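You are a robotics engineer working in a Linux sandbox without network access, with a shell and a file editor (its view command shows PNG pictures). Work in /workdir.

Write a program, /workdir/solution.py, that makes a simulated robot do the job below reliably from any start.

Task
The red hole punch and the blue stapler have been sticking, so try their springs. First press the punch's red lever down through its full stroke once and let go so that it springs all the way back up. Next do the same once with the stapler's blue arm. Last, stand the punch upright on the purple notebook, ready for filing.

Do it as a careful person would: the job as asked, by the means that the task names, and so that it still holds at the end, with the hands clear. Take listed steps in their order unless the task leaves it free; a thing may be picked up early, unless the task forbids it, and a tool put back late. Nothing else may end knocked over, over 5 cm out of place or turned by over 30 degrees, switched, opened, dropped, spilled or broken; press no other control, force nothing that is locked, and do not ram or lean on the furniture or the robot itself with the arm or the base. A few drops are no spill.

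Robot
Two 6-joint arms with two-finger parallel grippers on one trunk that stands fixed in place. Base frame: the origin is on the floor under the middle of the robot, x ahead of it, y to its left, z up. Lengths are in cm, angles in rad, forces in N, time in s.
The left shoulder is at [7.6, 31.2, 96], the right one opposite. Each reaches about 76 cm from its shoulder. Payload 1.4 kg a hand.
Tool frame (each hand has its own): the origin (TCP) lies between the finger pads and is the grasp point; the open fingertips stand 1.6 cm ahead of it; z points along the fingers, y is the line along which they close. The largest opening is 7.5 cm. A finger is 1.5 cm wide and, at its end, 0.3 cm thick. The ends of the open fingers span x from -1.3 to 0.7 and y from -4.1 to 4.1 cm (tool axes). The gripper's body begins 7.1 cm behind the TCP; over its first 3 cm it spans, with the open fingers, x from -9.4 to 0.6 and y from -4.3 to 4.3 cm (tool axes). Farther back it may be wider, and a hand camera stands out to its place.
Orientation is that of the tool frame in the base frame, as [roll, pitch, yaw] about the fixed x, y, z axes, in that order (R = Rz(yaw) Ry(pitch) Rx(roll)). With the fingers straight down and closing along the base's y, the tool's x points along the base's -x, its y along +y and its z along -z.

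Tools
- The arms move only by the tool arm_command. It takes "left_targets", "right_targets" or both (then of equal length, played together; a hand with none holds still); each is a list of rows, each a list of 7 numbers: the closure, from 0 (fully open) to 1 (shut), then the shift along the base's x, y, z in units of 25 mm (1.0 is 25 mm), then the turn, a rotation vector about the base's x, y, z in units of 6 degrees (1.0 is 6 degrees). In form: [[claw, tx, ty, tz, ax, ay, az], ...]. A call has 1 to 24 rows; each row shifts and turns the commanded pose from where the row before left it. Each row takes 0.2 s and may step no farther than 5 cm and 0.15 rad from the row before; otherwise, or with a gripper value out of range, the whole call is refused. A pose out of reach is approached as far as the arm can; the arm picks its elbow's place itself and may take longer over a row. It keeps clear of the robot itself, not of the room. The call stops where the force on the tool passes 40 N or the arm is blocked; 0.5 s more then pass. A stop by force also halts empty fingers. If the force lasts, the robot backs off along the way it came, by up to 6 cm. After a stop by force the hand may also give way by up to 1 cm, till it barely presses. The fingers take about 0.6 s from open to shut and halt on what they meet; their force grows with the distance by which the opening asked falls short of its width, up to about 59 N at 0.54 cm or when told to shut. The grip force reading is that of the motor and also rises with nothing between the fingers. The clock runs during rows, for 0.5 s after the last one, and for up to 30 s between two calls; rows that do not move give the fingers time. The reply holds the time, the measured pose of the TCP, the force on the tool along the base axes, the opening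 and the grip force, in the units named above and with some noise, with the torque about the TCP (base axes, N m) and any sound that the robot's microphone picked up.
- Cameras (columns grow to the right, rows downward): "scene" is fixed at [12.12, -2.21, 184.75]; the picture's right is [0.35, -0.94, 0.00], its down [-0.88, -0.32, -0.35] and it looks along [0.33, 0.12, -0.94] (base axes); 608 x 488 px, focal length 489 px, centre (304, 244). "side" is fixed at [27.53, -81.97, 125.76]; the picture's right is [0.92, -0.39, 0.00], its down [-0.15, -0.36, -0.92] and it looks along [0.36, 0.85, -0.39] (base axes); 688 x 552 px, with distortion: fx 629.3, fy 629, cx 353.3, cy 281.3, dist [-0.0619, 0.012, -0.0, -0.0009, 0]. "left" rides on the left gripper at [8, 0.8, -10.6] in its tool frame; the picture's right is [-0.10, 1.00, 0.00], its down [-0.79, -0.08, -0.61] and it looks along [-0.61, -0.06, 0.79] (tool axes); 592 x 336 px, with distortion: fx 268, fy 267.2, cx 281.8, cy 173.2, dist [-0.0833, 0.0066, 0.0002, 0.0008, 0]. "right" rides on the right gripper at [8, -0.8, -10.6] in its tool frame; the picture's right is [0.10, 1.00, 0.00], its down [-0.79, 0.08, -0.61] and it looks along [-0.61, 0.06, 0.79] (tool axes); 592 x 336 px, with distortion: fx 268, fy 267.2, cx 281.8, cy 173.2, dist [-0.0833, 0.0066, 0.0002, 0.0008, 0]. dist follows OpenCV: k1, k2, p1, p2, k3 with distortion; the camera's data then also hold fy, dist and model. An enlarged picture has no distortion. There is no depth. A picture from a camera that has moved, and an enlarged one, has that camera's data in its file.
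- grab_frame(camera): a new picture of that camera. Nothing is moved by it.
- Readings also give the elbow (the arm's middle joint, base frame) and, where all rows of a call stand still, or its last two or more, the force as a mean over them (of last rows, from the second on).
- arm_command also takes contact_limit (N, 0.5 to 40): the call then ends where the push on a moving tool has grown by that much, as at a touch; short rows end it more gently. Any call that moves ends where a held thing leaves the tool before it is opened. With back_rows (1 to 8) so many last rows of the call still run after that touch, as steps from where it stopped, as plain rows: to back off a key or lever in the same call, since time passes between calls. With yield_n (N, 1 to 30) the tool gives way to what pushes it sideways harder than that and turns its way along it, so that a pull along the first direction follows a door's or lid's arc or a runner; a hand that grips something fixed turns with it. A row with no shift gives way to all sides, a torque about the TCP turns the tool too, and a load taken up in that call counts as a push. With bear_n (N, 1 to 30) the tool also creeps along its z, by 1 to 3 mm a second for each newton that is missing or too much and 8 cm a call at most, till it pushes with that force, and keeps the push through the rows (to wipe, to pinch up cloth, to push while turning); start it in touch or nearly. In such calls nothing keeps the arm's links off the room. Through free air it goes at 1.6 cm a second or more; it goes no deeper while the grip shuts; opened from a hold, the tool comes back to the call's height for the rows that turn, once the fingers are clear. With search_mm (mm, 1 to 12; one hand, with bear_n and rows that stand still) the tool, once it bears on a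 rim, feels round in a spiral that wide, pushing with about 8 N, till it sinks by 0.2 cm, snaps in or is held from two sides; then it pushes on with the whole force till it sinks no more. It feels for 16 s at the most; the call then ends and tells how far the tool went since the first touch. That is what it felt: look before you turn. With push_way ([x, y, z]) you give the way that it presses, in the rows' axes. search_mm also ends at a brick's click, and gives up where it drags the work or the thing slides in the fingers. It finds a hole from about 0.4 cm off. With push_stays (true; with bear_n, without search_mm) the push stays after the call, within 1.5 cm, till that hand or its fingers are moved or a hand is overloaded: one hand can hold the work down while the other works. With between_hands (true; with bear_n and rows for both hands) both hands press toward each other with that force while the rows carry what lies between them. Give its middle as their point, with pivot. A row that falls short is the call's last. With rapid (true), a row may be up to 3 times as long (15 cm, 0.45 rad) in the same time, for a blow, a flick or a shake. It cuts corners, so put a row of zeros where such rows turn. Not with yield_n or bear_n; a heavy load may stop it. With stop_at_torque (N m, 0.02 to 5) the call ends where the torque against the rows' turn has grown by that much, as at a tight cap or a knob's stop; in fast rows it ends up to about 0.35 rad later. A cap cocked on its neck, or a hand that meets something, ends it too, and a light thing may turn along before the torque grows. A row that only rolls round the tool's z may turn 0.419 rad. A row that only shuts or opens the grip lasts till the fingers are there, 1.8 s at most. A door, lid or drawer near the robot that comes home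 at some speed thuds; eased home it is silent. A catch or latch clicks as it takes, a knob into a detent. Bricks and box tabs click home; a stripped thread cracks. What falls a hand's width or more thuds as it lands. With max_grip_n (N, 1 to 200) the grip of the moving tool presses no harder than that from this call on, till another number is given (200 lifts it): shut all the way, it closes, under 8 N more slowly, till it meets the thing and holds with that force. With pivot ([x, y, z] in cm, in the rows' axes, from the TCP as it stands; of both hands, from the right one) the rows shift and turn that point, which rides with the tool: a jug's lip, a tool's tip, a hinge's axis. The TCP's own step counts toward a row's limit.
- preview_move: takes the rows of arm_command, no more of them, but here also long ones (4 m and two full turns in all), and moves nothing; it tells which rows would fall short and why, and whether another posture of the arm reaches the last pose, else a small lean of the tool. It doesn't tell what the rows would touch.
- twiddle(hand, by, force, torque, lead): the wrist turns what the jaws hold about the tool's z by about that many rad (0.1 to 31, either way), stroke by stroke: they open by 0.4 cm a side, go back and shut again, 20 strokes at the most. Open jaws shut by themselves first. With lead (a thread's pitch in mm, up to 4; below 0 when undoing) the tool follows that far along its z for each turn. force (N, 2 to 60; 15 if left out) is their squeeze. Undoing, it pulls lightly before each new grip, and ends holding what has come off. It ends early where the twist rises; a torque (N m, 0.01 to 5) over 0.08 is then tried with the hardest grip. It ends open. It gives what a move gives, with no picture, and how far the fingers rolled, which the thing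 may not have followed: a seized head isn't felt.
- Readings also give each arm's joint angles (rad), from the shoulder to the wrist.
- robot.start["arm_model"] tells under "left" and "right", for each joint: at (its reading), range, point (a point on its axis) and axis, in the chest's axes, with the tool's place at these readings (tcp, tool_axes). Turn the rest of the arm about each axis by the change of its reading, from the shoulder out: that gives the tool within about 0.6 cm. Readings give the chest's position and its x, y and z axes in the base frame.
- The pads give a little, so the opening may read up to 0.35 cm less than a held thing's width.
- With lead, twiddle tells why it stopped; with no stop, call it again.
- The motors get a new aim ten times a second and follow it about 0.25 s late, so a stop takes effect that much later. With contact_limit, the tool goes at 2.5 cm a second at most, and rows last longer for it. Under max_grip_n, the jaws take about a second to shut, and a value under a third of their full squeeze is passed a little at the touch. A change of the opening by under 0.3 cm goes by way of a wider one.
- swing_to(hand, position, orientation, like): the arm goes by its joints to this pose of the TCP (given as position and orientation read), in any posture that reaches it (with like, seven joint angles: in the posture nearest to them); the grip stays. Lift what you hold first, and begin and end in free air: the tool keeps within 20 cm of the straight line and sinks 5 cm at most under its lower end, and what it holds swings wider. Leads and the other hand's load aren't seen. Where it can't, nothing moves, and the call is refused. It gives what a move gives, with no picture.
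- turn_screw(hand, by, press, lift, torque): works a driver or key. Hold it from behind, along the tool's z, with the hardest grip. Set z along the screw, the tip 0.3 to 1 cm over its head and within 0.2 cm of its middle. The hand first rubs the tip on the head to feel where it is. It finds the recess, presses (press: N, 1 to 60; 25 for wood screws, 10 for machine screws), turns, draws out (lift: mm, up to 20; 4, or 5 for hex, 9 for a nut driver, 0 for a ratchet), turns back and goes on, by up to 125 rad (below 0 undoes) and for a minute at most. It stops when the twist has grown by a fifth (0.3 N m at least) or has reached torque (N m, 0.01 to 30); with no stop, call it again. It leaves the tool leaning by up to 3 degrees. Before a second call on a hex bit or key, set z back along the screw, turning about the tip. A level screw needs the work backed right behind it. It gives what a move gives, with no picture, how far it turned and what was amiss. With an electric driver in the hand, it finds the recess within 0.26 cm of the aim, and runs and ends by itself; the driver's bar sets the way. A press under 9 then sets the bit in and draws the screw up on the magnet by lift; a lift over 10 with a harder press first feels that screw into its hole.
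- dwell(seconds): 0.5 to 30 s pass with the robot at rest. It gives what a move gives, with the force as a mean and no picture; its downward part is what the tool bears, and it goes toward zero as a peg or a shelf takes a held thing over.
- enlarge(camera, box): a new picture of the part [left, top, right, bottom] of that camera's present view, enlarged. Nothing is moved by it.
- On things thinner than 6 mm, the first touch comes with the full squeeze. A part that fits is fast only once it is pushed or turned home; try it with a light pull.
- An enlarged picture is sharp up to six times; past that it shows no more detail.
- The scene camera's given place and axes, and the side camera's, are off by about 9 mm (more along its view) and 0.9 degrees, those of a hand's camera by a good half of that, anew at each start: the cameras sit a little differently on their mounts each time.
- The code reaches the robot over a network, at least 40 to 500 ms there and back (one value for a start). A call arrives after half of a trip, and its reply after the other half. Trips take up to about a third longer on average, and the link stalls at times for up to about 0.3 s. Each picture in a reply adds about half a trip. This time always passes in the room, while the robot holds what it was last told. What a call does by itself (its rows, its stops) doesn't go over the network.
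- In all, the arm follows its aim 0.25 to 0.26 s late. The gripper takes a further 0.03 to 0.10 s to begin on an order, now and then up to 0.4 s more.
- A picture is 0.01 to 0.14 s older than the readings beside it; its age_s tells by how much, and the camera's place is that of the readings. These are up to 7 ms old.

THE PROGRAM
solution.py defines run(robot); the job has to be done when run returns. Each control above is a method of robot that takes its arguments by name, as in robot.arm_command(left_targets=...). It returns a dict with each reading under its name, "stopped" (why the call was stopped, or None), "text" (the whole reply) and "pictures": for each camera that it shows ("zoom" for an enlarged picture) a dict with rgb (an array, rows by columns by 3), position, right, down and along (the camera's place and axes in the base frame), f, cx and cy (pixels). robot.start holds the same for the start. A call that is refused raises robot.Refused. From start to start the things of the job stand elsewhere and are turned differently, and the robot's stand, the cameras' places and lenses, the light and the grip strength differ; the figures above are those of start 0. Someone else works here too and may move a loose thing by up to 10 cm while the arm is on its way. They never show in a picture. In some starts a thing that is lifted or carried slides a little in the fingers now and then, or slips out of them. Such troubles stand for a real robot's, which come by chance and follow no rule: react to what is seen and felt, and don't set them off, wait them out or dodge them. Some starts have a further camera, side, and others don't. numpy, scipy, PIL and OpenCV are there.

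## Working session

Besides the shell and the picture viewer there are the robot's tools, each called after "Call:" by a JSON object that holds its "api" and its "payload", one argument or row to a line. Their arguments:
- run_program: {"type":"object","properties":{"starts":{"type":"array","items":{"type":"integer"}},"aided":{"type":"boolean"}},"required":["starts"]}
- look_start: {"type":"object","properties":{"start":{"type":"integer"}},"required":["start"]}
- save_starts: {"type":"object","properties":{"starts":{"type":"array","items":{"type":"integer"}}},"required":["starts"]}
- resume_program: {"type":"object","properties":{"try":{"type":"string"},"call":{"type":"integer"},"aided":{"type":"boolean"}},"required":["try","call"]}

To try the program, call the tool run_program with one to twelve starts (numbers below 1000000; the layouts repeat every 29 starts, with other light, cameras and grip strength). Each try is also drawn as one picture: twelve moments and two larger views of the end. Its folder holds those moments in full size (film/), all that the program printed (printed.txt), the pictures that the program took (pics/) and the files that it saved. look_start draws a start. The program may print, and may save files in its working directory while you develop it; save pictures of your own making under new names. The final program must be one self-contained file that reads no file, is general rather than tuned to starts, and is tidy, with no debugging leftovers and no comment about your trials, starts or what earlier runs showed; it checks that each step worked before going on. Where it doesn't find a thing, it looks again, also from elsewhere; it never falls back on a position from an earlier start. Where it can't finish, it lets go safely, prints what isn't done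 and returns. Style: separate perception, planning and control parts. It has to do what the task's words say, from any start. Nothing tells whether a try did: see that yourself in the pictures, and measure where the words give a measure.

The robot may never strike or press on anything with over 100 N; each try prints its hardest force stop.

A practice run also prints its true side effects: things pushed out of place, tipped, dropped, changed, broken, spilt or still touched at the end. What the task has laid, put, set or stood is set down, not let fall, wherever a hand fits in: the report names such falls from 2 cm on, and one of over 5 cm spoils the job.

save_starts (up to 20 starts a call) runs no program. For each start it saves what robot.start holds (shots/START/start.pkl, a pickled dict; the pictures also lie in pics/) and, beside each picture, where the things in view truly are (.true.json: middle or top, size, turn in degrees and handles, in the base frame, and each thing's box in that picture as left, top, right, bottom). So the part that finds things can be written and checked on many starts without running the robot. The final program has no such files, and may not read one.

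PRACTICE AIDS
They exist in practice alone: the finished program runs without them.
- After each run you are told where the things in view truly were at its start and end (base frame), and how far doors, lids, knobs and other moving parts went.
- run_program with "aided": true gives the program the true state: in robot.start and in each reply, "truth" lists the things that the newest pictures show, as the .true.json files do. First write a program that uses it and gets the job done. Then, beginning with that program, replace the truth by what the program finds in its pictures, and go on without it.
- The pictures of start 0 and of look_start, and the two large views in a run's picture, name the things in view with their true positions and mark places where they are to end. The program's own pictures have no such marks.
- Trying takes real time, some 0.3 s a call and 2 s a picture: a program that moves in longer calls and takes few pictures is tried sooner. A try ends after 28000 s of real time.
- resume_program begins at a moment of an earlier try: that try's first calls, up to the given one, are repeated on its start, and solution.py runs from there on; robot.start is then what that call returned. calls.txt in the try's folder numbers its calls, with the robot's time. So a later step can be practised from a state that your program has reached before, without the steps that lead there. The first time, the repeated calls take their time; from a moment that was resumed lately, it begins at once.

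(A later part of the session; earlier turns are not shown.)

```bash
cd /workdir && cat src/c_planning.py
```

```text
# ============================================================================ planning

SIDES = ("left", "right")
CLUTTER_HEIGHTS = (10.5, 7.0)
PINCH_OPENING = 4.2
LEVER_SLOPE = 13 * DEG
STANDOFF = 6.5
HOVER = 9.0


def angle_about(axis, start, end):
    return np.arctan2(np.cross(start, end) @ axis, (start * end).sum(-1) - (start @ axis) * (end @ axis))


def pointing(azimuth, slope, roll=0.0):
    """Orientation of a hand that points this way and down by slope; unrolled, it closes level."""
    return turn(Z, azimuth) @ turn(Y, np.pi / 2 + slope) @ turn(Z, roll)


class Kinematics:
    """Closed-form inverse kinematics of one arm, from the robot's own model of it."""

    JOINTS = [0, 1, 3, 4, 5, 6]

    def __init__(self, start, side):
        model = start["arm_model"][side]
        chest = pose(np.transpose(start["chest axes"]), start["chest position"])
        self.angles, self.limits, points, axes = (np.array(model[key], float)[self.JOINTS]
                                                  for key in ("at", "range", "point", "axis"))
        self.points = apply(chest, points)
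        self.axes = [chest[:3, :3] @ unit(axis) for axis in axes]
        self.tool = chest @ pose(Rotation.from_matrix(np.transpose(model["tool_axes"])).as_matrix(), model["tcp"])
        self.wrist = self.points[5] + self.axes[5] * ((self.points[4] - self.points[5]) @ self.axes[5])

    def solve(self, tools):
        """Joint angles for a stack of poses, and the room left in cm (0.1 rad of a joint counts as 1)."""
        points, axes, across = self.points, self.axes, self.axes[1]
        motion = tools @ np.linalg.inv(self.tool)
        wrist = apply(motion, [self.wrist])[:, 0] - points[0]
        swivel = angle_about(axes[0], self.wrist - points[0], wrist)
        rest = turn(axes[0], -swivel) @ motion[:, :3, :3]
        aim = rest @ axes[5]
        yaw = np.arcsin(np.clip(aim @ across, -1, 1)) - np.arcsin(axes[5] @ across)
        yaw *= np.sign(np.cross(axes[4], axes[5]) @ across)
        pitch = angle_about(across, turn(axes[4], yaw) @ axes[5], aim)
        roll = angle_about(axes[5], axes[4], turn(axes[4], -yaw) @ turn(across, -pitch) @ rest @ axes[4])
        target = (turn(axes[0], -swivel) @ wrist[..., None])[..., 0] + points[0] - points[1]
        target -= turn(across, pitch) @ (self.wrist - points[3])
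        upper, fore = points[2] - points[1], points[3] - points[2]
        a, b, span = np.linalg.norm(upper), np.linalg.norm(fore), np.linalg.norm(target, axis=1)
        bent = angle_about(across, upper, fore)
        elbow = np.sign(bent) * np.arccos(np.clip((span ** 2 - a * a - b * b) / (2 * a * b), -1, 1)) - bent
        shoulder = angle_about(across, upper + turn(across, elbow) @ fore, target)
        changes = np.column_stack([swivel, shoulder, elbow, pitch - shoulder - elbow, yaw, roll])
        middle, half = self.limits.mean(1), np.ptp(self.limits, axis=1) / 2
        off_middle = wrap(self.angles + changes - middle)
        return middle + off_middle, np.minimum(10 * (half - np.abs(off_middle)).min(1), a + b - span)

    def bearing(self, point):
        """Azimuth of a point, seen from the arm's foot."""
        return np.arctan2(*(point - self.points[0])[1::-1])


def hand_points(opening):
    """Points all over the hand and its camera, in the tool frame."""
    motor = [[3.3 * np.cos(a) - 4.4, 3.3 * np.sin(a), z] for a in np.arange(8) * np.pi / 4 for z in range(-27, -11, 3)]
    camera = grid((3.5, 6.5, 9, 11.5), (-2.3, 2.3), (-14, -9.5))
    return np.vstack([finger_points(opening, -1), finger_points(opening, 1), RAIL, motor, camera])


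@dataclass(frozen=True, eq=False)
class Grasp:
    """A pinch of the punch's lever, in the punch's frame.

    Held is the hand's pose with the lever flat between the pads; entry may be steeper, to clear
    things nearby. Only a firm pinch, from the lever's front, is used for the way to the notebook.
    """
    held: np.ndarray
    entry: np.ndarray
    steepness: float
    firm: bool
    cost: float

    def backed(self, distance):
        return shifted(self.entry, -distance * self.held[:3, 2])


def lever_grasps():
    """Pinches all round the lever's edge that keep the open hand off the punch."""
    pieces = [ConvexHull(piece).equations for piece in PUNCH.coloured(0) + PUNCH.black + [PUNCH_PINS]]
    hand = hand_points(PINCH_OPENING)
    normal = turn(X, -LEVER_SLOPE) @ Z
    grasps = []
    for heading, steepness, roll in product(range(-150, 151, 15), (0, 10, 20, 30), (0, np.pi)):
        x = np.sign(heading) * np.interp(abs(heading), (0, 30, 45, 75), (0, 2.2, 3.3, 4.0))
        y = np.interp(abs(heading), (0, 45, 90), (-3.5, -3.3, -3.0))
        along = turn(normal, heading * DEG) @ np.cross(normal, X)
        flat = np.column_stack([np.cross(normal, along), normal, along])
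        place = np.array([x, y, 6.78 - (y + 3.5) * np.tan(LEVER_SLOPE) - 0.005 * x * x])
        entry = pose(flat @ turn(X, steepness * DEG) @ turn(Z, roll), place + 0.8 * np.sin(steepness * DEG) * Z)
        grasp = Grasp(pose(flat @ turn(Z, roll), place), entry, steepness * DEG, abs(heading) <= 60,
                      (heading / 60) ** 2 + (steepness / 12) ** 1.5)
        swept = np.vstack([apply(grasp.backed(distance), hand) for distance in (0, 1, 2, 4)])
        if min((swept @ planes[:, :3].T + planes[:, 3]).max(1).min() for planes in pieces) > 0.55:
            grasps.append(grasp)
    return grasps


@dataclass(frozen=True, eq=False)
class Transfer:
    """One lift of the punch: the arm, the pinch, and the punch's poses from lifted to set down."""
    side: str
    grasp: Grasp
    route: list
    final: bool


class Planner:
    """Chooses arms and hand poses that are within reach and clear of the scene."""

    def __init__(self, kinematics, grasps, scene, clutter_height):
        self.kinematics, self.grasps, self.scene, self.clutter_height = kinematics, grasps, scene, clutter_height
        self.pinching_hand = hand_points(PINCH_OPENING)
        self.punch_sole = grid(np.linspace(-5.6, 5.6, 5), np.linspace(-5.1, 5.1, 5), [0])

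    def clearance(self, points, obstacles, top=True):
        """For each set of points, its least distance from the clutter, these things and the top."""
        height = points[..., 2] - TOP_HEIGHT
        gaps = [np.maximum(height - self.clutter_height, self.scene.from_clutter(points))]
        if top:
            gaps.append(np.maximum(height, -self.scene.from_edge(points)))
        for shape in obstacles:
            local = apply(np.linalg.inv(self.scene[shape].pose), points)
            gaps.append((np.abs(local) - np.multiply(shape.size, (0.5, 0.5, 1))).max(-1))
        return np.min(gaps, 0).min(-1)

    def strain(self, side, tools, hand, obstacles=(STAPLER, NOTEBOOK)):
        """A cost for each pose that grows as reach or clearance run short; endless where they fail."""
        room = self.kinematics[side].solve(tools)[1]
        cost, reached = np.full(len(tools), np.inf), room > 1.0
        clear = self.clearance(apply(tools[reached], hand), obstacles)
        shortfall = np.maximum(3.5 - room[reached], 0) ** 2 / 2 + np.maximum(3.0 - clear, 0) ** 2 / 2
        cost[reached] = np.where(clear > 0.8, shortfall, np.inf)
        return cost

    def press(self, shape):
        """The arm, and its hand's orientation, for pressing a lever with the shut fingers."""
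        thing = self.scene[shape]
        bottom = apply(thing.pose @ shape.swing(shape.stroke), shape.button)
        hand = hand_points(0)
        hand = hand[hand[:, 2] < -4]
        options = []
        for side, slope, veer, roll in product(SIDES, range(70, 25, -5), (0, -20, 20), (0, -45, 45, -90, 90)):
            rotation = pointing(self.kinematics[side].bearing(bottom) + veer * DEG, slope * DEG, roll * DEG)
            low = pose(rotation, bottom - rotation @ FINGERTIP)
            cost = self.strain(side, np.array([low, shifted(low, (HOVER + 2) * Z)]), hand, THINGS).max()
            if self.kinematics[side].solve(shifted(low, -8 * Z)[None])[1] > 0:
                options.append((cost + ((70 - slope) / 10) ** 2 + abs(veer) / 20 + abs(roll) / 30, side, rotation))
        cost, side, rotation = min(options, key=lambda option: option[0], default=(np.inf, None, None))
        return (side, rotation) if np.isfinite(cost) else None

    def pinch_costs(self, side, grasp, places):
        """Cost of coming to the lever, or leaving it, with the punch at each of these poses."""
        costs = np.full(len(places), grasp.cost)
        standoff = places @ grasp.backed(STANDOFF)
        for tools in (places @ grasp.entry, standoff, shifted(standoff, HOVER * Z)):
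            left = np.isfinite(costs)
            if left.any():
                strain = grasp.cost + self.strain(side, tools[left], self.pinching_hand)
                costs[left] = np.maximum(costs[left], strain)
        return costs

    def notebook_places(self):
        """Poses of the punch wholly on the notebook, and their costs."""
        book = self.scene[NOTEBOOK]
        places, costs = [], []
        for x, y, yaw in product((-1, 0, 1), (-3, -1.5, 0, 1.5, 3), np.arange(36) * 10 * DEG):
            punch = Thing(PUNCH, apply(book.pose, (x, y, NOTEBOOK.size[2])), yaw)
            if book.covers(punch.footprint(-0.5)).all() and self.scene.from_edge(punch.position) > 4:
                places.append(punch.pose)
                costs.append((x * x + y * y / 3) / 2)
        return np.reshape(places, (-1, 4, 4)), np.array(costs)

    def bare_places(self):
        """Poses of the punch on the bare top around it, and their costs."""
        punch = self.scene[PUNCH]
        spots = (punch.position * (1, 1, 0) + grid(np.arange(-18, 9, 2), np.arange(-16, 17, 2), [TOP_HEIGHT]))
        front = min(self.scene[shape].footprint()[:, 0].min() for shape in THINGS)
        spots = spots[(self.scene.from_edge(spots) > 6) & (spots[:, 0] > front + 1)]
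        places = np.reshape([pose(turn(Z, yaw), spot) for spot in spots for yaw in np.arange(24) * 15 * DEG],
                            (-1, 4, 4))
        clear = self.clearance(apply(places, self.punch_sole), (STAPLER, NOTEBOOK), top=False)
        costs = (np.maximum(3.5 - clear, 0) ** 2 + np.maximum(8 - self.scene.from_edge(places[:, :3, 3]), 0) ** 2) / 3
        return places[clear > 1.5], costs[clear > 1.5]

    def route(self, side, grasp, goal):
        """The lowest clear way of the punch to the goal, bending no deeper than it; or None."""
        punch = self.scene[PUNCH]
        shift, rotation = gap(punch.pose, goal)
        shares = np.linspace(0, 1, 2 + int(np.linalg.norm(shift) / 4 + abs(rotation[2]) / 0.25))
        spots = punch.position + np.outer(shares, shift)
        spots[:, 0] = punch.position[0] + shift[0] * (np.minimum(2.5 * shares, 1) if shift[0] < 0 else shares)
        for lift in np.arange(3.5, self.clutter_height + 4, 1.5):
            spots[:, 2] = max(punch.position[2], goal[2, 3]) + lift
            way = np.array([pose(turn(Z, punch.yaw + share * rotation[2]), spot) for share, spot in zip(shares, spots)])
            tools = way @ grasp.held
            if (self.clearance(apply(way, self.punch_sole), (STAPLER, NOTEBOOK), top=False).min() > 1.4 + lift / 12
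                    and np.isfinite(self.strain(side, tools, self.pinching_hand)).all()):
                return [*way, goal]
        return None

    def first_with_route(self, options, final):
        """The cheapest of the options (cost, side, grasp, goal) that has a route, as a transfer."""
        for _, side, grasp, goal in sorted((each for each in options if each[0] < np.inf), key=lambda o: o[0])[:40]:
            route = self.route(side, grasp, goal)
            if route:
                return Transfer(side, grasp, route, final)
        return None

    def transfer(self):
        """The next lift: onto the notebook, or else to a place from which that can be done."""
        start = self.scene[PUNCH].pose
        books, book_costs = self.notebook_places()
        bare, bare_costs = self.bare_places()
        if not len(books):
            return None
        direct, picks, onward = [], [], np.full(len(bare), np.inf)
        for side, grasp in product(SIDES, self.grasps):
            level = replace(grasp, entry=grasp.held, cost=0.0)
            pick = self.pinch_costs(side, grasp, start[None])[0]
            if pick < np.inf:
                picks.append((pick, side, grasp, level))
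            if grasp.firm and (pick < np.inf or not grasp.steepness):
                ends = book_costs + self.pinch_costs(side, level, books)
                direct.append((pick + ends.min(), side, grasp, books[ends.argmin()]))
                if not grasp.steepness:
                    onward = np.minimum(onward, ends.min() + self.pinch_costs(side, grasp, bare))
        ready = np.flatnonzero(onward < np.inf)
        for k in np.flatnonzero(onward == np.inf) if len(ready) else ():
            onward[k] = 12 + np.min(onward[ready] + 4 * self.effort(bare[k], bare[ready]))
        staged = []
        for pick, side, grasp, level in sorted(picks, key=lambda each: each[0])[:30]:
            costs = pick + bare_costs + self.effort(start, bare) + self.pinch_costs(side, level, bare) + onward
            staged += [(costs[k], side, grasp, bare[k]) for k in np.argsort(costs)[:4]]
        bar = 3 + min((option[0] for option in staged), default=np.inf)
        return (self.first_with_route([option for option in direct if option[0] < bar], True)
                or self.first_with_route(staged, False) or self.first_with_route(direct, True))

    @staticmethod
    def effort(start, goals):
        """A cost for shifting and turning the punch from one pose to each of the others."""
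        turned = np.abs(angle_about(Z, start[:3, 0], goals[:, :3, 0]))
        return np.linalg.norm(goals[:, :3, 3] - start[:3, 3], axis=1) / 20 + turned / 2
```

```bash
cd /workdir && cat src/d_control.py src/e_task.py
```

```text
# ============================================================================ control

ROW_SHIFT, ROW_TURN, MOST_ROWS = 2.5, 6 * DEG, 24
SAFE_HEIGHT = TOP_HEIGHT + 18
HELD_WIDTHS = (0.3, 1.6)
BLOCKED_FORCE = 28.0


class Rig:
    """The robot and its newest readings."""

    def __init__(self, robot):
        self.robot, self.readings = robot, dict(robot.start)

    def call(self, control, **arguments):
        try:
            reply = getattr(self.robot, control)(**arguments)
        except self.robot.Refused as refusal:
            raise Setback(f"{control} was refused: {refusal}") from None
        self.readings.update(reply)
        for side in SIDES:
            if f"{side}_mean force" in reply:
                self.readings[f"{side}_wrist_force"] = reply[f"{side}_mean force"]
        return reply

    def picture(self, camera):
        return self.call("grab_frame", camera=camera)["pictures"][camera]

    def enlarged(self, camera, view, point, radius):
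        """A closer picture of what lies round a point of this view."""
        size = np.array(view.hidden.shape[::-1])
        half = radius * view.pixels_per_cm(point)
        middle = np.clip(view.project(point), half, size - half)
        box = np.r_[middle - half, middle + half].round().astype(int).tolist()
        return self.call("enlarge", camera=camera, box=box)["pictures"]["zoom"]


class Arm:
    """One arm with its gripper and camera. Its joints are soft, so moves go by the readings."""

    def __init__(self, rig, side):
        self.rig, self.side = rig, side
        self.kinematics = Kinematics(rig.readings, side)
        self.closure = 0.0
        self.skew = np.zeros(3)
        self.mount = np.zeros(3)
        self.open_views = [View(rig.readings["pictures"][side], self.pose, FULL_OPENING)]
        self.parked = False

    def reading(self, name):
        return np.array(self.rig.readings[f"{self.side}_{name}"])

    @property
    def pose(self):
        return pose(Rotation.from_euler("xyz", self.reading("orientation")).as_matrix(), self.reading("position"))

    @property
    def opening(self):
        return float(self.reading("gripper_width"))

    @property
    def force(self):
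        return self.reading("wrist_force")

    @property
    def holds(self):
        return self.closure == 1 and HELD_WIDTHS[0] < self.opening < HELD_WIDTHS[1]

    def look(self):
        """A view from the hand's camera; open fingers in it also tell how the camera is mounted."""
        picture = self.rig.picture(self.side)
        if self.opening > FULL_OPENING - 0.1:
            self.open_views.append(View(picture, self.pose, FULL_OPENING))
            mount = mount_shift(self.open_views)
            self.mount = self.mount if mount is None else mount
        return View(picture, self.pose, self.opening, self.mount)

    def rows(self, shift, rotation=np.zeros(3), pace=3.0):
        count = int(np.ceil(max(np.linalg.norm(shift) / pace, np.linalg.norm(rotation) / 0.11, 1)))
        return [[self.closure, *(shift / count / ROW_SHIFT), *(rotation / count / ROW_TURN)]] * count

    def play(self, rows):
        self.parked = False
        for first in range(0, len(rows), MOST_ROWS):
            targets = np.array(rows[first:first + MOST_ROWS], float).tolist()
            stopped = self.rig.call("arm_command", **{f"{self.side}_targets": targets})["stopped"]
            if stopped:
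                raise Setback(f"the {self.side} arm stopped: {stopped}")

    def nudge(self, shift, pace=3.0):
        """Shift the command, and rest long enough for a steady force reading."""
        self.play(self.rows(np.asarray(shift, float), pace=pace) + self.rows(np.zeros(3)) * 2)

    def corrected(self, goal):
        """The reading at which the hand truly has this pose."""
        return pose(Rotation.from_rotvec(-self.skew).as_matrix() @ goal[:3, :3], goal[:3, 3])

    def follow(self, goals, pace=3.0):
        stations = [self.pose] + [self.corrected(goal) for goal in goals]
        self.play([row for leg in zip(stations, stations[1:]) for row in self.rows(*gap(*leg), pace)])

    def move(self, goal, within=0.35, pace=3.0):
        """Go straight to a pose, and make up for what friction and sag leave over."""
        for _ in range(6):
            self.follow([goal], pace)
            shift, rotation = gap(self.pose, self.corrected(goal))
            if np.linalg.norm(shift) < within and np.linalg.norm(rotation) < within / 8:
                return
            if np.linalg.norm(self.force) > BLOCKED_FORCE:
                break
        if np.linalg.norm(shift) > within + 1.0:
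            raise Setback(f"the {self.side} hand did not get where it was sent")

    def swing(self, goal):
        """Go by the joints to a pose in free air."""
        self.parked, self.skew = False, np.zeros(3)
        angles = self.kinematics.solve(goal[None])[0][0]
        stopped = self.rig.call("swing_to", hand=self.side, position=goal[:3, 3].tolist(),
                                orientation=Rotation.from_matrix(goal[:3, :3]).as_euler("xyz").tolist(),
                                like=np.insert(angles, 2, 0).tolist())["stopped"]
        if stopped:
            raise Setback(f"the {self.side} arm stopped: {stopped}")

    def set_opening(self, opening, stages=1):
        rows = []
        for self.closure in np.linspace(self.closure, 1 - opening / FULL_OPENING, stages + 1)[1:]:
            rows += self.rows(np.zeros(3))
        self.play(rows + self.rows(np.zeros(3)) * 2)

    def rise(self, height):
        """Go straight up to at least this height, however hard the hand was pressing."""
        for _ in range(4):
            missing = height - self.pose[2, 3]
            if missing > 0:
                self.nudge((missing + 1.5 + max(self.force[2], 0) / 4) * Z)

    def park(self, back=0.0):
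        """Take the hand out of the way, and out of the scene camera's view of the top."""
        if not self.parked or back:
            self.rise(SAFE_HEIGHT - 3)
            place = np.array([22 - back, np.sign(self.kinematics.points[0, 1]) * (52 + back), TOP_HEIGHT + 20])
            self.swing(pose(pointing(self.kinematics.bearing(place), 75 * DEG), place))
            self.parked = True

    def bear_down(self, thing):
        """Push a lever down in small steps, along its arc, till it stands firm."""
        shape = thing.shape
        top, bottom = (apply(thing.pose @ shape.swing(angle), shape.button) for angle in (0, shape.stroke))
        sideways = np.zeros(3)
        for _ in range(32):
            tip = apply(self.pose, FINGERTIP)
            aim = top + (bottom - top) * np.clip((top[2] - tip[2] + 0.3) / (top[2] - bottom[2]), 0, 1)
            if self.force[2] < 7:
                sideways = 0.8 * (aim - tip)
            else:
                sideways = 0.06 * self.force
            aiming = tip[2] > top[2] and np.linalg.norm((aim - tip)[:2]) > 0.3 + 0.3 * (tip[2] - top[2])
            self.nudge([*np.clip(sideways[:2], -0.8, 0.8), -0.1 if aiming else -1.0])
            now = apply(self.pose, FINGERTIP)
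            if now[2] < bottom[2] - 1.8:
                raise Setback(f"the fingers missed the {shape.name}")
            if self.force[2] > shape.press_force + (0 if tip[2] - now[2] < 0.18 else 10):
                return
        raise Setback(f"the {shape.name} never stood firm")

    def lower(self, height):
        """Lower what the hand holds till something takes its weight, expected with the hand at this height."""
        free = self.force[2]
        for _ in range(35):
            before = self.pose[2, 3]
            self.nudge(-1.0 * Z)
            above = self.pose[2, 3] - height
            if before - self.pose[2, 3] > 0.7 and above > 0.3:
                free = self.force[2]
            if self.force[2] > (free + 3.5 if above < 1.2 else max(free, -2) + 10) or above < -1.5:
                return

    def let_go(self):
        """Open slowly and draw the fingers back off the lever."""
        self.set_opening(PINCH_OPENING, stages=5)
        self.nudge(-STANDOFF * self.pose[:3, 2], pace=1.5)


# ============================================================================ the job

ATTEMPTS = 6


class Job:
    """The steps of the job, each with its looks before and its checks after."""

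    def __init__(self, robot):
        self.rig = Rig(robot)
        self.arms = {side: Arm(self.rig, side) for side in SIDES}
        self.fixed_cameras = [name for name in ("scene", "side") if name in robot.start["pictures"]]
        self.grasps = lever_grasps()
        self.offsets = []
        self.scene = None

    # ---------------------------------------------------------------- looking

    def park(self, back=0.0):
        for arm in self.arms.values():
            arm.park(back)

    def viewpoints(self):
        """Views of the top, as (fixed camera or None, view), from one place after another."""
        for back in (0.0, 8.0):
            self.park(back)
            for camera in self.fixed_cameras:
                yield camera, View(self.rig.picture(camera))
        for arm in self.arms.values():
            arm.swing(pose(pointing(0, 65 * DEG), (36, 0.6 * arm.kinematics.points[0, 1], TOP_HEIGHT + 22)))
            view = arm.look()
            arm.park()
            yield None, view

    def survey(self, focus):
        """Find the three things afresh, the one in focus from an enlarged picture."""
        found, overview = {}, None
        for camera, view in self.viewpoints():
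            overview = view if camera == "scene" else overview
            for shape in set(THINGS) - set(found):
                rough = spot(view, shape)
                if rough is None:
                    continue
                closer = view
                if camera and shape is focus:
                    closer = View(self.rig.enlarged(camera, view, rough.position + 3 * Z, 14))
                thing = locate(closer, rough)
                if thing.match > GOOD_MATCH:
                    found[shape] = thing
            if len(found) == len(THINGS):
                self.scene = Scene(overview, list(found.values()))
                self.scene.offset = np.median(self.offsets, 0) if self.offsets else np.zeros(3)
                return self.scene
        raise GiveUp("cannot find the " + " or the ".join(shape.name for shape in THINGS if shape not in found))

    def sight(self, arm, thing, doubt):
        """The thing as the hand's camera shows it; a setback if it is not about where expected."""
        found = Outline(arm.look(), thing.shape, thing.position).fit(
            replace(thing, skew=arm.skew), (doubt, 0.6, 5 * DEG, 1e-4, 3 * DEG))
        if found.match < GOOD_MATCH - 0.1:
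            raise Setback(f"the {thing.shape.name} is not to be seen where it was")
        if np.linalg.norm(found.position - thing.position) > 1.5 + doubt or abs(wrap(found.yaw - thing.yaw)) > 15 * DEG:
            raise Setback(f"the {thing.shape.name} has been moved")
        arm.skew = found.skew
        return found

    def first_sight(self, arm, shape):
        """The first close look at a thing, which also tells how far off the scene camera is."""
        found = self.sight(arm, self.scene[shape], 3.0)
        self.offsets.append((found.position - self.scene.things[shape].position) * (1, 1, 0))
        return found

    def plan(self, choose, failure):
        """A plan that takes the clutter to be high or, failing that, low."""
        kinematics = {side: arm.kinematics for side, arm in self.arms.items()}
        for height in CLUTTER_HEIGHTS:
            chosen = choose(Planner(kinematics, self.grasps, self.scene, height))
            if chosen:
                return chosen
        raise Setback(failure)

    # ---------------------------------------------------------------- pressing

    def lever_share(self, arm, thing):
        """How much of its stroke the lever is seen to be down."""
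        outline, stroke = Outline(arm.look(), thing.shape, thing.position), thing.shape.stroke
        fits = [outline.fit(replace(thing, angle=angle, skew=arm.skew), (0.5, 0.3, 3 * DEG, stroke / 3, 2 * DEG))
                for angle in (0, stroke)]
        return min(fits, key=lambda fit: fit.cost).angle / stroke

    def press(self, shape):
        """Press a lever through its stroke once, and let it spring back."""
        thing = self.survey(shape)[shape]
        side, rotation = self.plan(lambda planner: planner.press(shape), f"cannot reach the {shape.name}")
        arm = self.arms[side]

        def above(height, back=0.0):
            return pose(rotation, apply(thing.pose, shape.button) + height * Z - rotation @ (FINGERTIP + back * Z))

        arm.swing(above(2.0, back=HOVER))
        thing = self.first_sight(arm, shape)
        arm.set_opening(0)
        arm.move(above(3.5), within=1.2)
        thing = self.sight(arm, thing, 1.0)
        try:
            arm.bear_down(thing)
            pressed = self.lever_share(arm, thing)
        finally:
            arm.rise(above(2.5)[2, 3])
        released = self.lever_share(arm, thing)
        print(f"{shape.name}: pressed to {pressed:.2f}, back at {released:.2f}")

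    # ---------------------------------------------------------------- carrying

    def pinch(self, arm, grasp):
        """Close the hand on the punch's lever."""
        punch = self.scene[PUNCH]
        arm.swing(shifted(punch.pose @ grasp.backed(STANDOFF), HOVER * Z))
        punch = self.first_sight(arm, PUNCH)
        arm.set_opening(PINCH_OPENING)
        arm.move(punch.pose @ grasp.backed(STANDOFF), within=0.8)
        punch = self.sight(arm, punch, 1.0)
        arm.move(punch.pose @ grasp.backed(3.8))
        punch = self.sight(arm, punch, 0.6)
        try:
            arm.move(punch.pose @ grasp.entry, pace=1.2)
            arm.set_opening(0, stages=3)
            if not arm.holds:
                raise Setback("the fingers did not close on the lever")
        except Setback:
            arm.let_go()
            raise
        return punch

    def travel(self, arm, stations):
        """Take the punch along these hand poses, a few at a time, checking that it is still held."""
        for first in range(0, len(stations), 4):
            arm.follow(stations[first:first + 4], pace=2.5)
            if not arm.holds:
                raise Setback("the punch slipped out of the fingers")

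    def carry(self, transfer):
        """Lift the punch, take it along its route and set it down; after a setback, set it down where it stood."""
        arm, grasp = self.arms[transfer.side], transfer.grasp
        origin = self.pinch(arm, grasp).pose @ grasp.held
        lifted, *way, goal = [place @ grasp.held for place in transfer.route]
        lifted = shifted(origin, (lifted[2, 3] - origin[2, 3]) * Z)
        try:
            if grasp.steepness:
                arm.nudge((3 + 12 * np.sin(grasp.steepness)) * Z, pace=1.5)
            arm.move(lifted, within=1.0, pace=2.0)
            arm.look()
            self.travel(arm, way)
            arm.look()
            arm.move(shifted(goal, 3.5 * Z), within=0.8, pace=2.0)
            arm.look()
            arm.lower(goal[2, 3])
        except Setback:
            if arm.holds:
                with suppress(Setback):
                    arm.rise(lifted[2, 3] - 1)
                    arm.move(lifted, within=1.0, pace=2.0)
                arm.lower(origin[2, 3])
            raise
        finally:
            arm.let_go()

    def shelved(self):
        """Whether the punch stands on the notebook."""
        scene = self.survey(PUNCH)
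        return scene[NOTEBOOK].covers(scene[PUNCH].position, -3.0)

    def shelve(self):
        """Bring the punch onto the notebook, in as many lifts as its place and facing call for."""
        for _ in range(ATTEMPTS):
            if self.shelved():
                return
            self.carry(self.plan(Planner.transfer, "there is no clear way to take hold of the punch"))
        raise Setback("the punch is not on the notebook yet")

    def persist(self, step, *arguments):
        """Do a step, trying anew after each setback."""
        for attempt in range(1, ATTEMPTS + 1):
            try:
                return step(*arguments)
            except Setback as setback:
                if attempt == ATTEMPTS:
                    raise GiveUp(str(setback)) from None
                print(f"Trying again: {setback}")


def run(robot):
    job = Job(robot)
    steps = [("press the punch's lever", job.press, PUNCH), ("press the stapler's arm", job.press, STAPLER),
             ("stand the punch on the notebook", job.shelve)]
    for index, (_, *step) in enumerate(steps):
        try:
            job.persist(*step)
        except GiveUp as reason:
            print(f"Not done ({reason}): " + "; ".join(name for name, *_ in steps[index:]))
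            return
    print("Done.")
```

```bash
cd /workdir && cat dev/build.sh dev/dbg.py dev/only_survey.py dev/sub.py dev/lg.sh dev/ov.py dev/t_plan.py; ls runs shots
```

```text
#!/bin/sh
cd /workdir; cat src/*.py > dev/sol.py; cp dev/sol.py solution.py; for f in "$@"; do cat $f >> solution.py; done


# ---- development hooks
import pickle, traceback
np.set_printoptions(precision=2, suppress=True, linewidth=220)
_D = {'n': 0, 'fits': [], 'truth': {}, 'scenes': [], 'start': None}
def log(*a):
    with open('log.txt', 'a') as f: print(*a, file=f)
_print = print
def print(*a, **k):
    _print(*a, **k)
    if 'file' not in k: _print('>>>', *a, file=open('log.txt', 'a'))
def _tr():
    T = _D['truth']; o = []
    if 'hole punch' in T: t = T['hole punch']; o.append(f"P{t['centre']} y{t['yaw']:.0f} t{t['tilt']}")
    if 'hole punch' in T and 'hole punch lever' in T and T['hole punch']['tilt']:
        l = T['hole punch lever']; v = np.array(l['centre']) - T['hole punch']['centre']; a = np.array(l['axis']); f = np.array([-a[1], a[0], 0])
        o.append(f"(far_down {np.degrees(np.arctan2(v @ f, v[2]) - np.arctan2(-1.03, 3.9)):.0f} side {np.degrees(np.arcsin(a[2])):.0f})")
    for n in ('hole punch lever', 'stapler arm'):
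        if n in T: o.append(str(T[n]['now']))
    return ' '.join(o)
_call = Rig.call
def call(self, control, **kw):
    _D['n'] += 1
    r = _call(self, control, **kw)
    _D['truth'].update({t['name']: t for t in r.get('truth', [])})
    if r.get('pictures'): _D['pic'] = list(r['pictures'].values())[0]
    if control in ('arm_command', 'swing_to'):
        sd = kw.get('hand') or ('left' if 'left_targets' in kw else 'right')
        d = np.sum(kw[sd + '_targets'], 0)[1:4] * 2.5 if control == 'arm_command' else 'swing'
        _D.setdefault('moves', []).append((_D['n'], control, sd, kw, {k[len(sd) + 1:]: v for k, v in r.items() if k.startswith(sd)}, r['stopped']))
        log(' ', _D['n'], sd[0], d, '->', np.array(r[sd + '_position']), 'F', np.array(r.get(sd + '_mean force', r[sd + '_wrist_force'])).round(1), 'w', r[sd + '_gripper_width'], _tr(), r['stopped'] or '')
    return r
Rig.call = call
_vinit = View.__init__
def vinit(self, picture, tool=None, opening=0.0, shift=(0, 0, 0)):
    _vinit(self, picture, tool, opening, shift); self.args = (picture, tool, opening, np.array(shift))
View.__init__ = vinit
def _true(sh):
    T = _D['truth']
    try:
        if sh is PUNCH: t = T['hole punch']; return np.r_[t['centre'][:2], t['foot_top_z'][0]], t['yaw']
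        if sh is STAPLER:
            t = T['stapler arm']; a = np.array(t['axis']); y = np.array([-a[1], a[0], 0]); return np.r_[(np.array(t['pivot']) - 5.9 * y)[:2], 80], np.degrees(np.arctan2(a[1], a[0]))
        t = T['notebook']; return np.r_[t['centre'][:2], 80], t['yaw']
    except KeyError: return None
_fit = Outline.fit
def fit(self, guess, spread):
    f = _fit(self, guess, spread)
    if self.view.tool is not None:
        t = _true(f.shape)
        log('FIT', _D['n'], f.shape.name, f.position, f'yaw {f.yaw/DEG:.1f} ang {f.angle/DEG:.1f} skew', f.skew / DEG, f'm {f.match:.2f} c {f.cost:.0f} mount', self.view.args[3], 'd', f.position - guess.position, *(('ERR', f.position - t[0], round(wrap(f.yaw - t[1] * DEG) / DEG, 1)) if t else ()))
        _D['fits'].append(dict(n=_D['n'], name=f.shape.name, guess=(guess.position, guess.yaw, guess.angle, guess.skew), spread=spread, found=(f.position, f.yaw, f.angle, f.skew), true=t, truth=dict(_D['truth'])))
    return f
Outline.fit = fit
_look = Arm.look
def look(self):
    v = _look(self); _D.setdefault('views', {})[_D['n']] = v.args; return v
Arm.look = look
_survey = Job.survey
def survey(self, *a):
    s = _survey(self, *a)
    log('SURVEY', _D['n'], *[f'{sh.name} {s[sh].position} y{s[sh].yaw/DEG:.0f} m{s[sh].match:.2f};' for sh in s.things], 'off', s.offset, 'front', s.front)
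    return s
Job.survey = survey
_sinit = Scene.__init__
def sinit(self, view, things):
    _sinit(self, view, things); _D['scenes'].append((view.args[0], [(t.shape.name, t.position, t.yaw) for t in things], dict(_D['truth'])))
Scene.__init__ = sinit
def gname(g):
    a = g.held[:3, 2]; return f"d{np.degrees(np.arctan2(-a[0],a[1])):.0f}/m{g.steepness/DEG:.0f}/{'u' if g.held[2,1]>0 else 'n'}"
_plan = Job.plan
def plan(self, *a):
    t = _plan(self, *a)
    if isinstance(t, Transfer):
        g = t.route[-1]; log('PLAN', t.side, gname(t.grasp), 'final' if t.final else 'stage', g[:3, 3], f'yaw {np.degrees(np.arctan2(g[1,0],g[0,0])):.0f} h {t.route[0][2,3]-80:.1f}')
    else: log('PLAN', t[0], f'slope {np.degrees(np.arcsin(-t[1][2,2])):.0f} y_z {t[1][2,1]:.2f}')
    return t
Job.plan = plan
_run = run
def run(robot):
    _D['truth'].update({t['name']: t for t in robot.start.get('truth', [])})
    _D['start'] = {k: v for k, v in robot.start.items()}
    try: _run(robot)
    except Exception as e: log(traceback.format_exc()); _print("CRASH", repr(e))
    finally: _D.pop('pic', None); pickle.dump(_D, open('dump.pkl', 'wb'))


def _run(robot):
    job = Job(robot); job.survey(None)
def sub(p,*pairs):
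    p='/workdir/'+p; s=open(p).read()
    for a,b in pairs:
        assert s.count(a)==1,(p,s.count(a),a)
        s=s.replace(a,b)
    open(p,'w').write(s)
def between(p,a,b,new):
    p='/workdir/'+p; s=open(p).read(); i=s.index(a); j=s.index(b,i) if b else len(s)
    open(p,'w').write(s[:i]+new+s[j:])
#!/bin/sh
# lg.sh RUN FROM TO : log lines between two call numbers
awk -v a=$2 -v b=$3 '{n=($1 ~ /^[0-9]+$/)?$1:(($1=="FIT"||$1=="SURVEY")?$2:n); if(n>=a && n<=b) print}' /workdir/runs/$1/log.txt | sed -E 's/ +/ /g; s/\[ /[/g; s/ \]/]/g; s/mount \[[^]]*\] //; s/-0\.0 -0\.0//' | cut -c1-${4:-170}
"""ov.py RUN [n...] : overlays of the hand-camera fits (refit with the current code if REFIT=1)"""
import sys,pickle,os; sys.path.insert(0,'/workdir/dev')
from sol import *
from montage import mont
np.set_printoptions(precision=2,suppress=True,linewidth=200)
SH={s.name:s for s in THINGS}
def load(run): return pickle.load(open(f'/workdir/runs/{run}/dump.pkl','rb'))
def overlay(v,f,tag,ol=None):
    im=(255*np.clip(v.rgb,0,1)**.7)[:,:,::-1].astype(np.uint8).copy()
    im[v.hidden]=im[v.hidden]*.7+np.array([60,0,0])
    if f is not None:
        cam=v.skewed(f.skew)
        for pieces,col in ((f.shape.coloured(f.angle),(0,255,0)),(f.shape.black,(255,255,0))):
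            m=v.draw([apply(f.pose,p) for p in pieces],cam)
            cv2.drawContours(im,cv2.findContours(m.astype(np.uint8),cv2.RETR_LIST,cv2.CHAIN_APPROX_NONE)[0],-1,col,1)
    if ol is not None:
        for p in ol.coloured.astype(int): cv2.circle(im,tuple(p.tolist()),1,(0,255,255),-1)
        for p in ol.black.astype(int): cv2.circle(im,tuple(p.tolist()),1,(255,0,255),-1)
    cv2.putText(im,tag,(3,14),0,.5,(0,255,255),1); return im
if __name__=='__main__':
    ims=[]
    for arg in sys.argv[1:]:
        run,ns=arg.split(':'); D=load(run)
        for n in map(int,ns.split(',')):
            v=View(*D['views'][n]); fs=[f for f in D['fits'] if f['n']==n]
            if not fs: ims.append(overlay(v,None,f'{run} {n}')); continue
            r=fs[-1]; sh=SH[r['name']]; g=Thing(sh,*r['guess']); ol=Outline(v,sh,g.position)
            f=ol.fit(g,r['spread']) if os.environ.get('REFIT') else Thing(sh,*r['found'])
            ims.append(overlay(v,f,f'{run} {n} ang {f.angle/DEG:.1f}',ol))
    cv2.imwrite('/workdir/dev/m1.png',mont(ims,min(len(ims),2 if len(ims)<5 else 3)))
import sys,pickle,json,glob,time; sys.path.insert(0,'dev')
from sol import *
np.set_printoptions(precision=1,suppress=True,linewidth=200)
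GR=lever_grasps()
def gname(g):
    a=g.held[:3,2]; return f"d{np.degrees(np.arctan2(-a[0],a[1])):.0f}/m{g.steepness/DEG:.0f}/{'u' if g.held[2,1]>0 else 'n'}"
def scene_of(i):
    s=pickle.load(open(f'shots/{i}/start.pkl','rb')); T={a['name']:a for a in json.load(open(f'shots/{i}/pics/000_scene.true.json'))['things']}
    v=View(s['pictures']['scene']); th=[locate(v,spot(v,sh)) for sh in THINGS]; S=Scene(v,th)
    S.offset=np.r_[np.array(T['hole punch']['centre'][:2])-th[0].position[:2],0]
    return {sd:Kinematics(s,sd) for sd in SIDES},S
def chain(K,S):
    out=[]
    for k in range(4):
        t=None
        for H in CLUTTER_HEIGHTS:
            t=Planner(K,GR,S,H).transfer()
            if t: break
        if not t: out.append('NONE'); break
        g=t.route[-1]; yaw=np.arctan2(g[1,0],g[0,0])
        out.append(f"{t.side[0]} {gname(t.grasp)}{'' if H>10 else ' LOW'} ->{g[:2,3]} b{wrap(yaw+np.pi/2)/DEG:.0f} h{t.route[0][2,3]-80:.0f}")
        if t.final: break
        S.things[PUNCH]=Thing(PUNCH,g[:3,3]-S.offset,yaw)
    return ' | '.join(out)
if __name__=='__main__':
    print(len(GR),' '.join(gname(g) for g in GR if g.held[0,3]>=0))
    for i in range(15):
        K,S=scene_of(i); t0=time.time(); P=Planner(K,GR,S,10.5); o=[]
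        for sh in (PUNCH,STAPLER):
            r=P.press(sh); o.append(r and f"{r[0][0]}{np.degrees(np.arcsin(-r[1][2,2])):.0f}/{np.degrees(np.arcsin(r[1][2,1])):.0f}")
        t1=time.time(); p=S[PUNCH]
        print(i,*o,p.position[:2],f'b{wrap(p.yaw+np.pi/2)/DEG:.0f}:',chain(K,S),f'{t1-t0:.1f}s {time.time()-t1:.1f}s')
runs:
002_start1
002_start9
003_start0
003_start13
003_start14
003_start3
003_start6
003_start8
004_start13
005_start13
006_start1
006_start2
007_start2
007_start4
008_start0
008_start1
008_start10
008_start12
008_start13
008_start2
008_start3
008_start4
008_start5
008_start6
008_start7
008_start8
009_start13
010_start13
011_start13
011_start4

shots:
0
1
10
11
12
13
14
2
3
4
5
6
7
8
9
```

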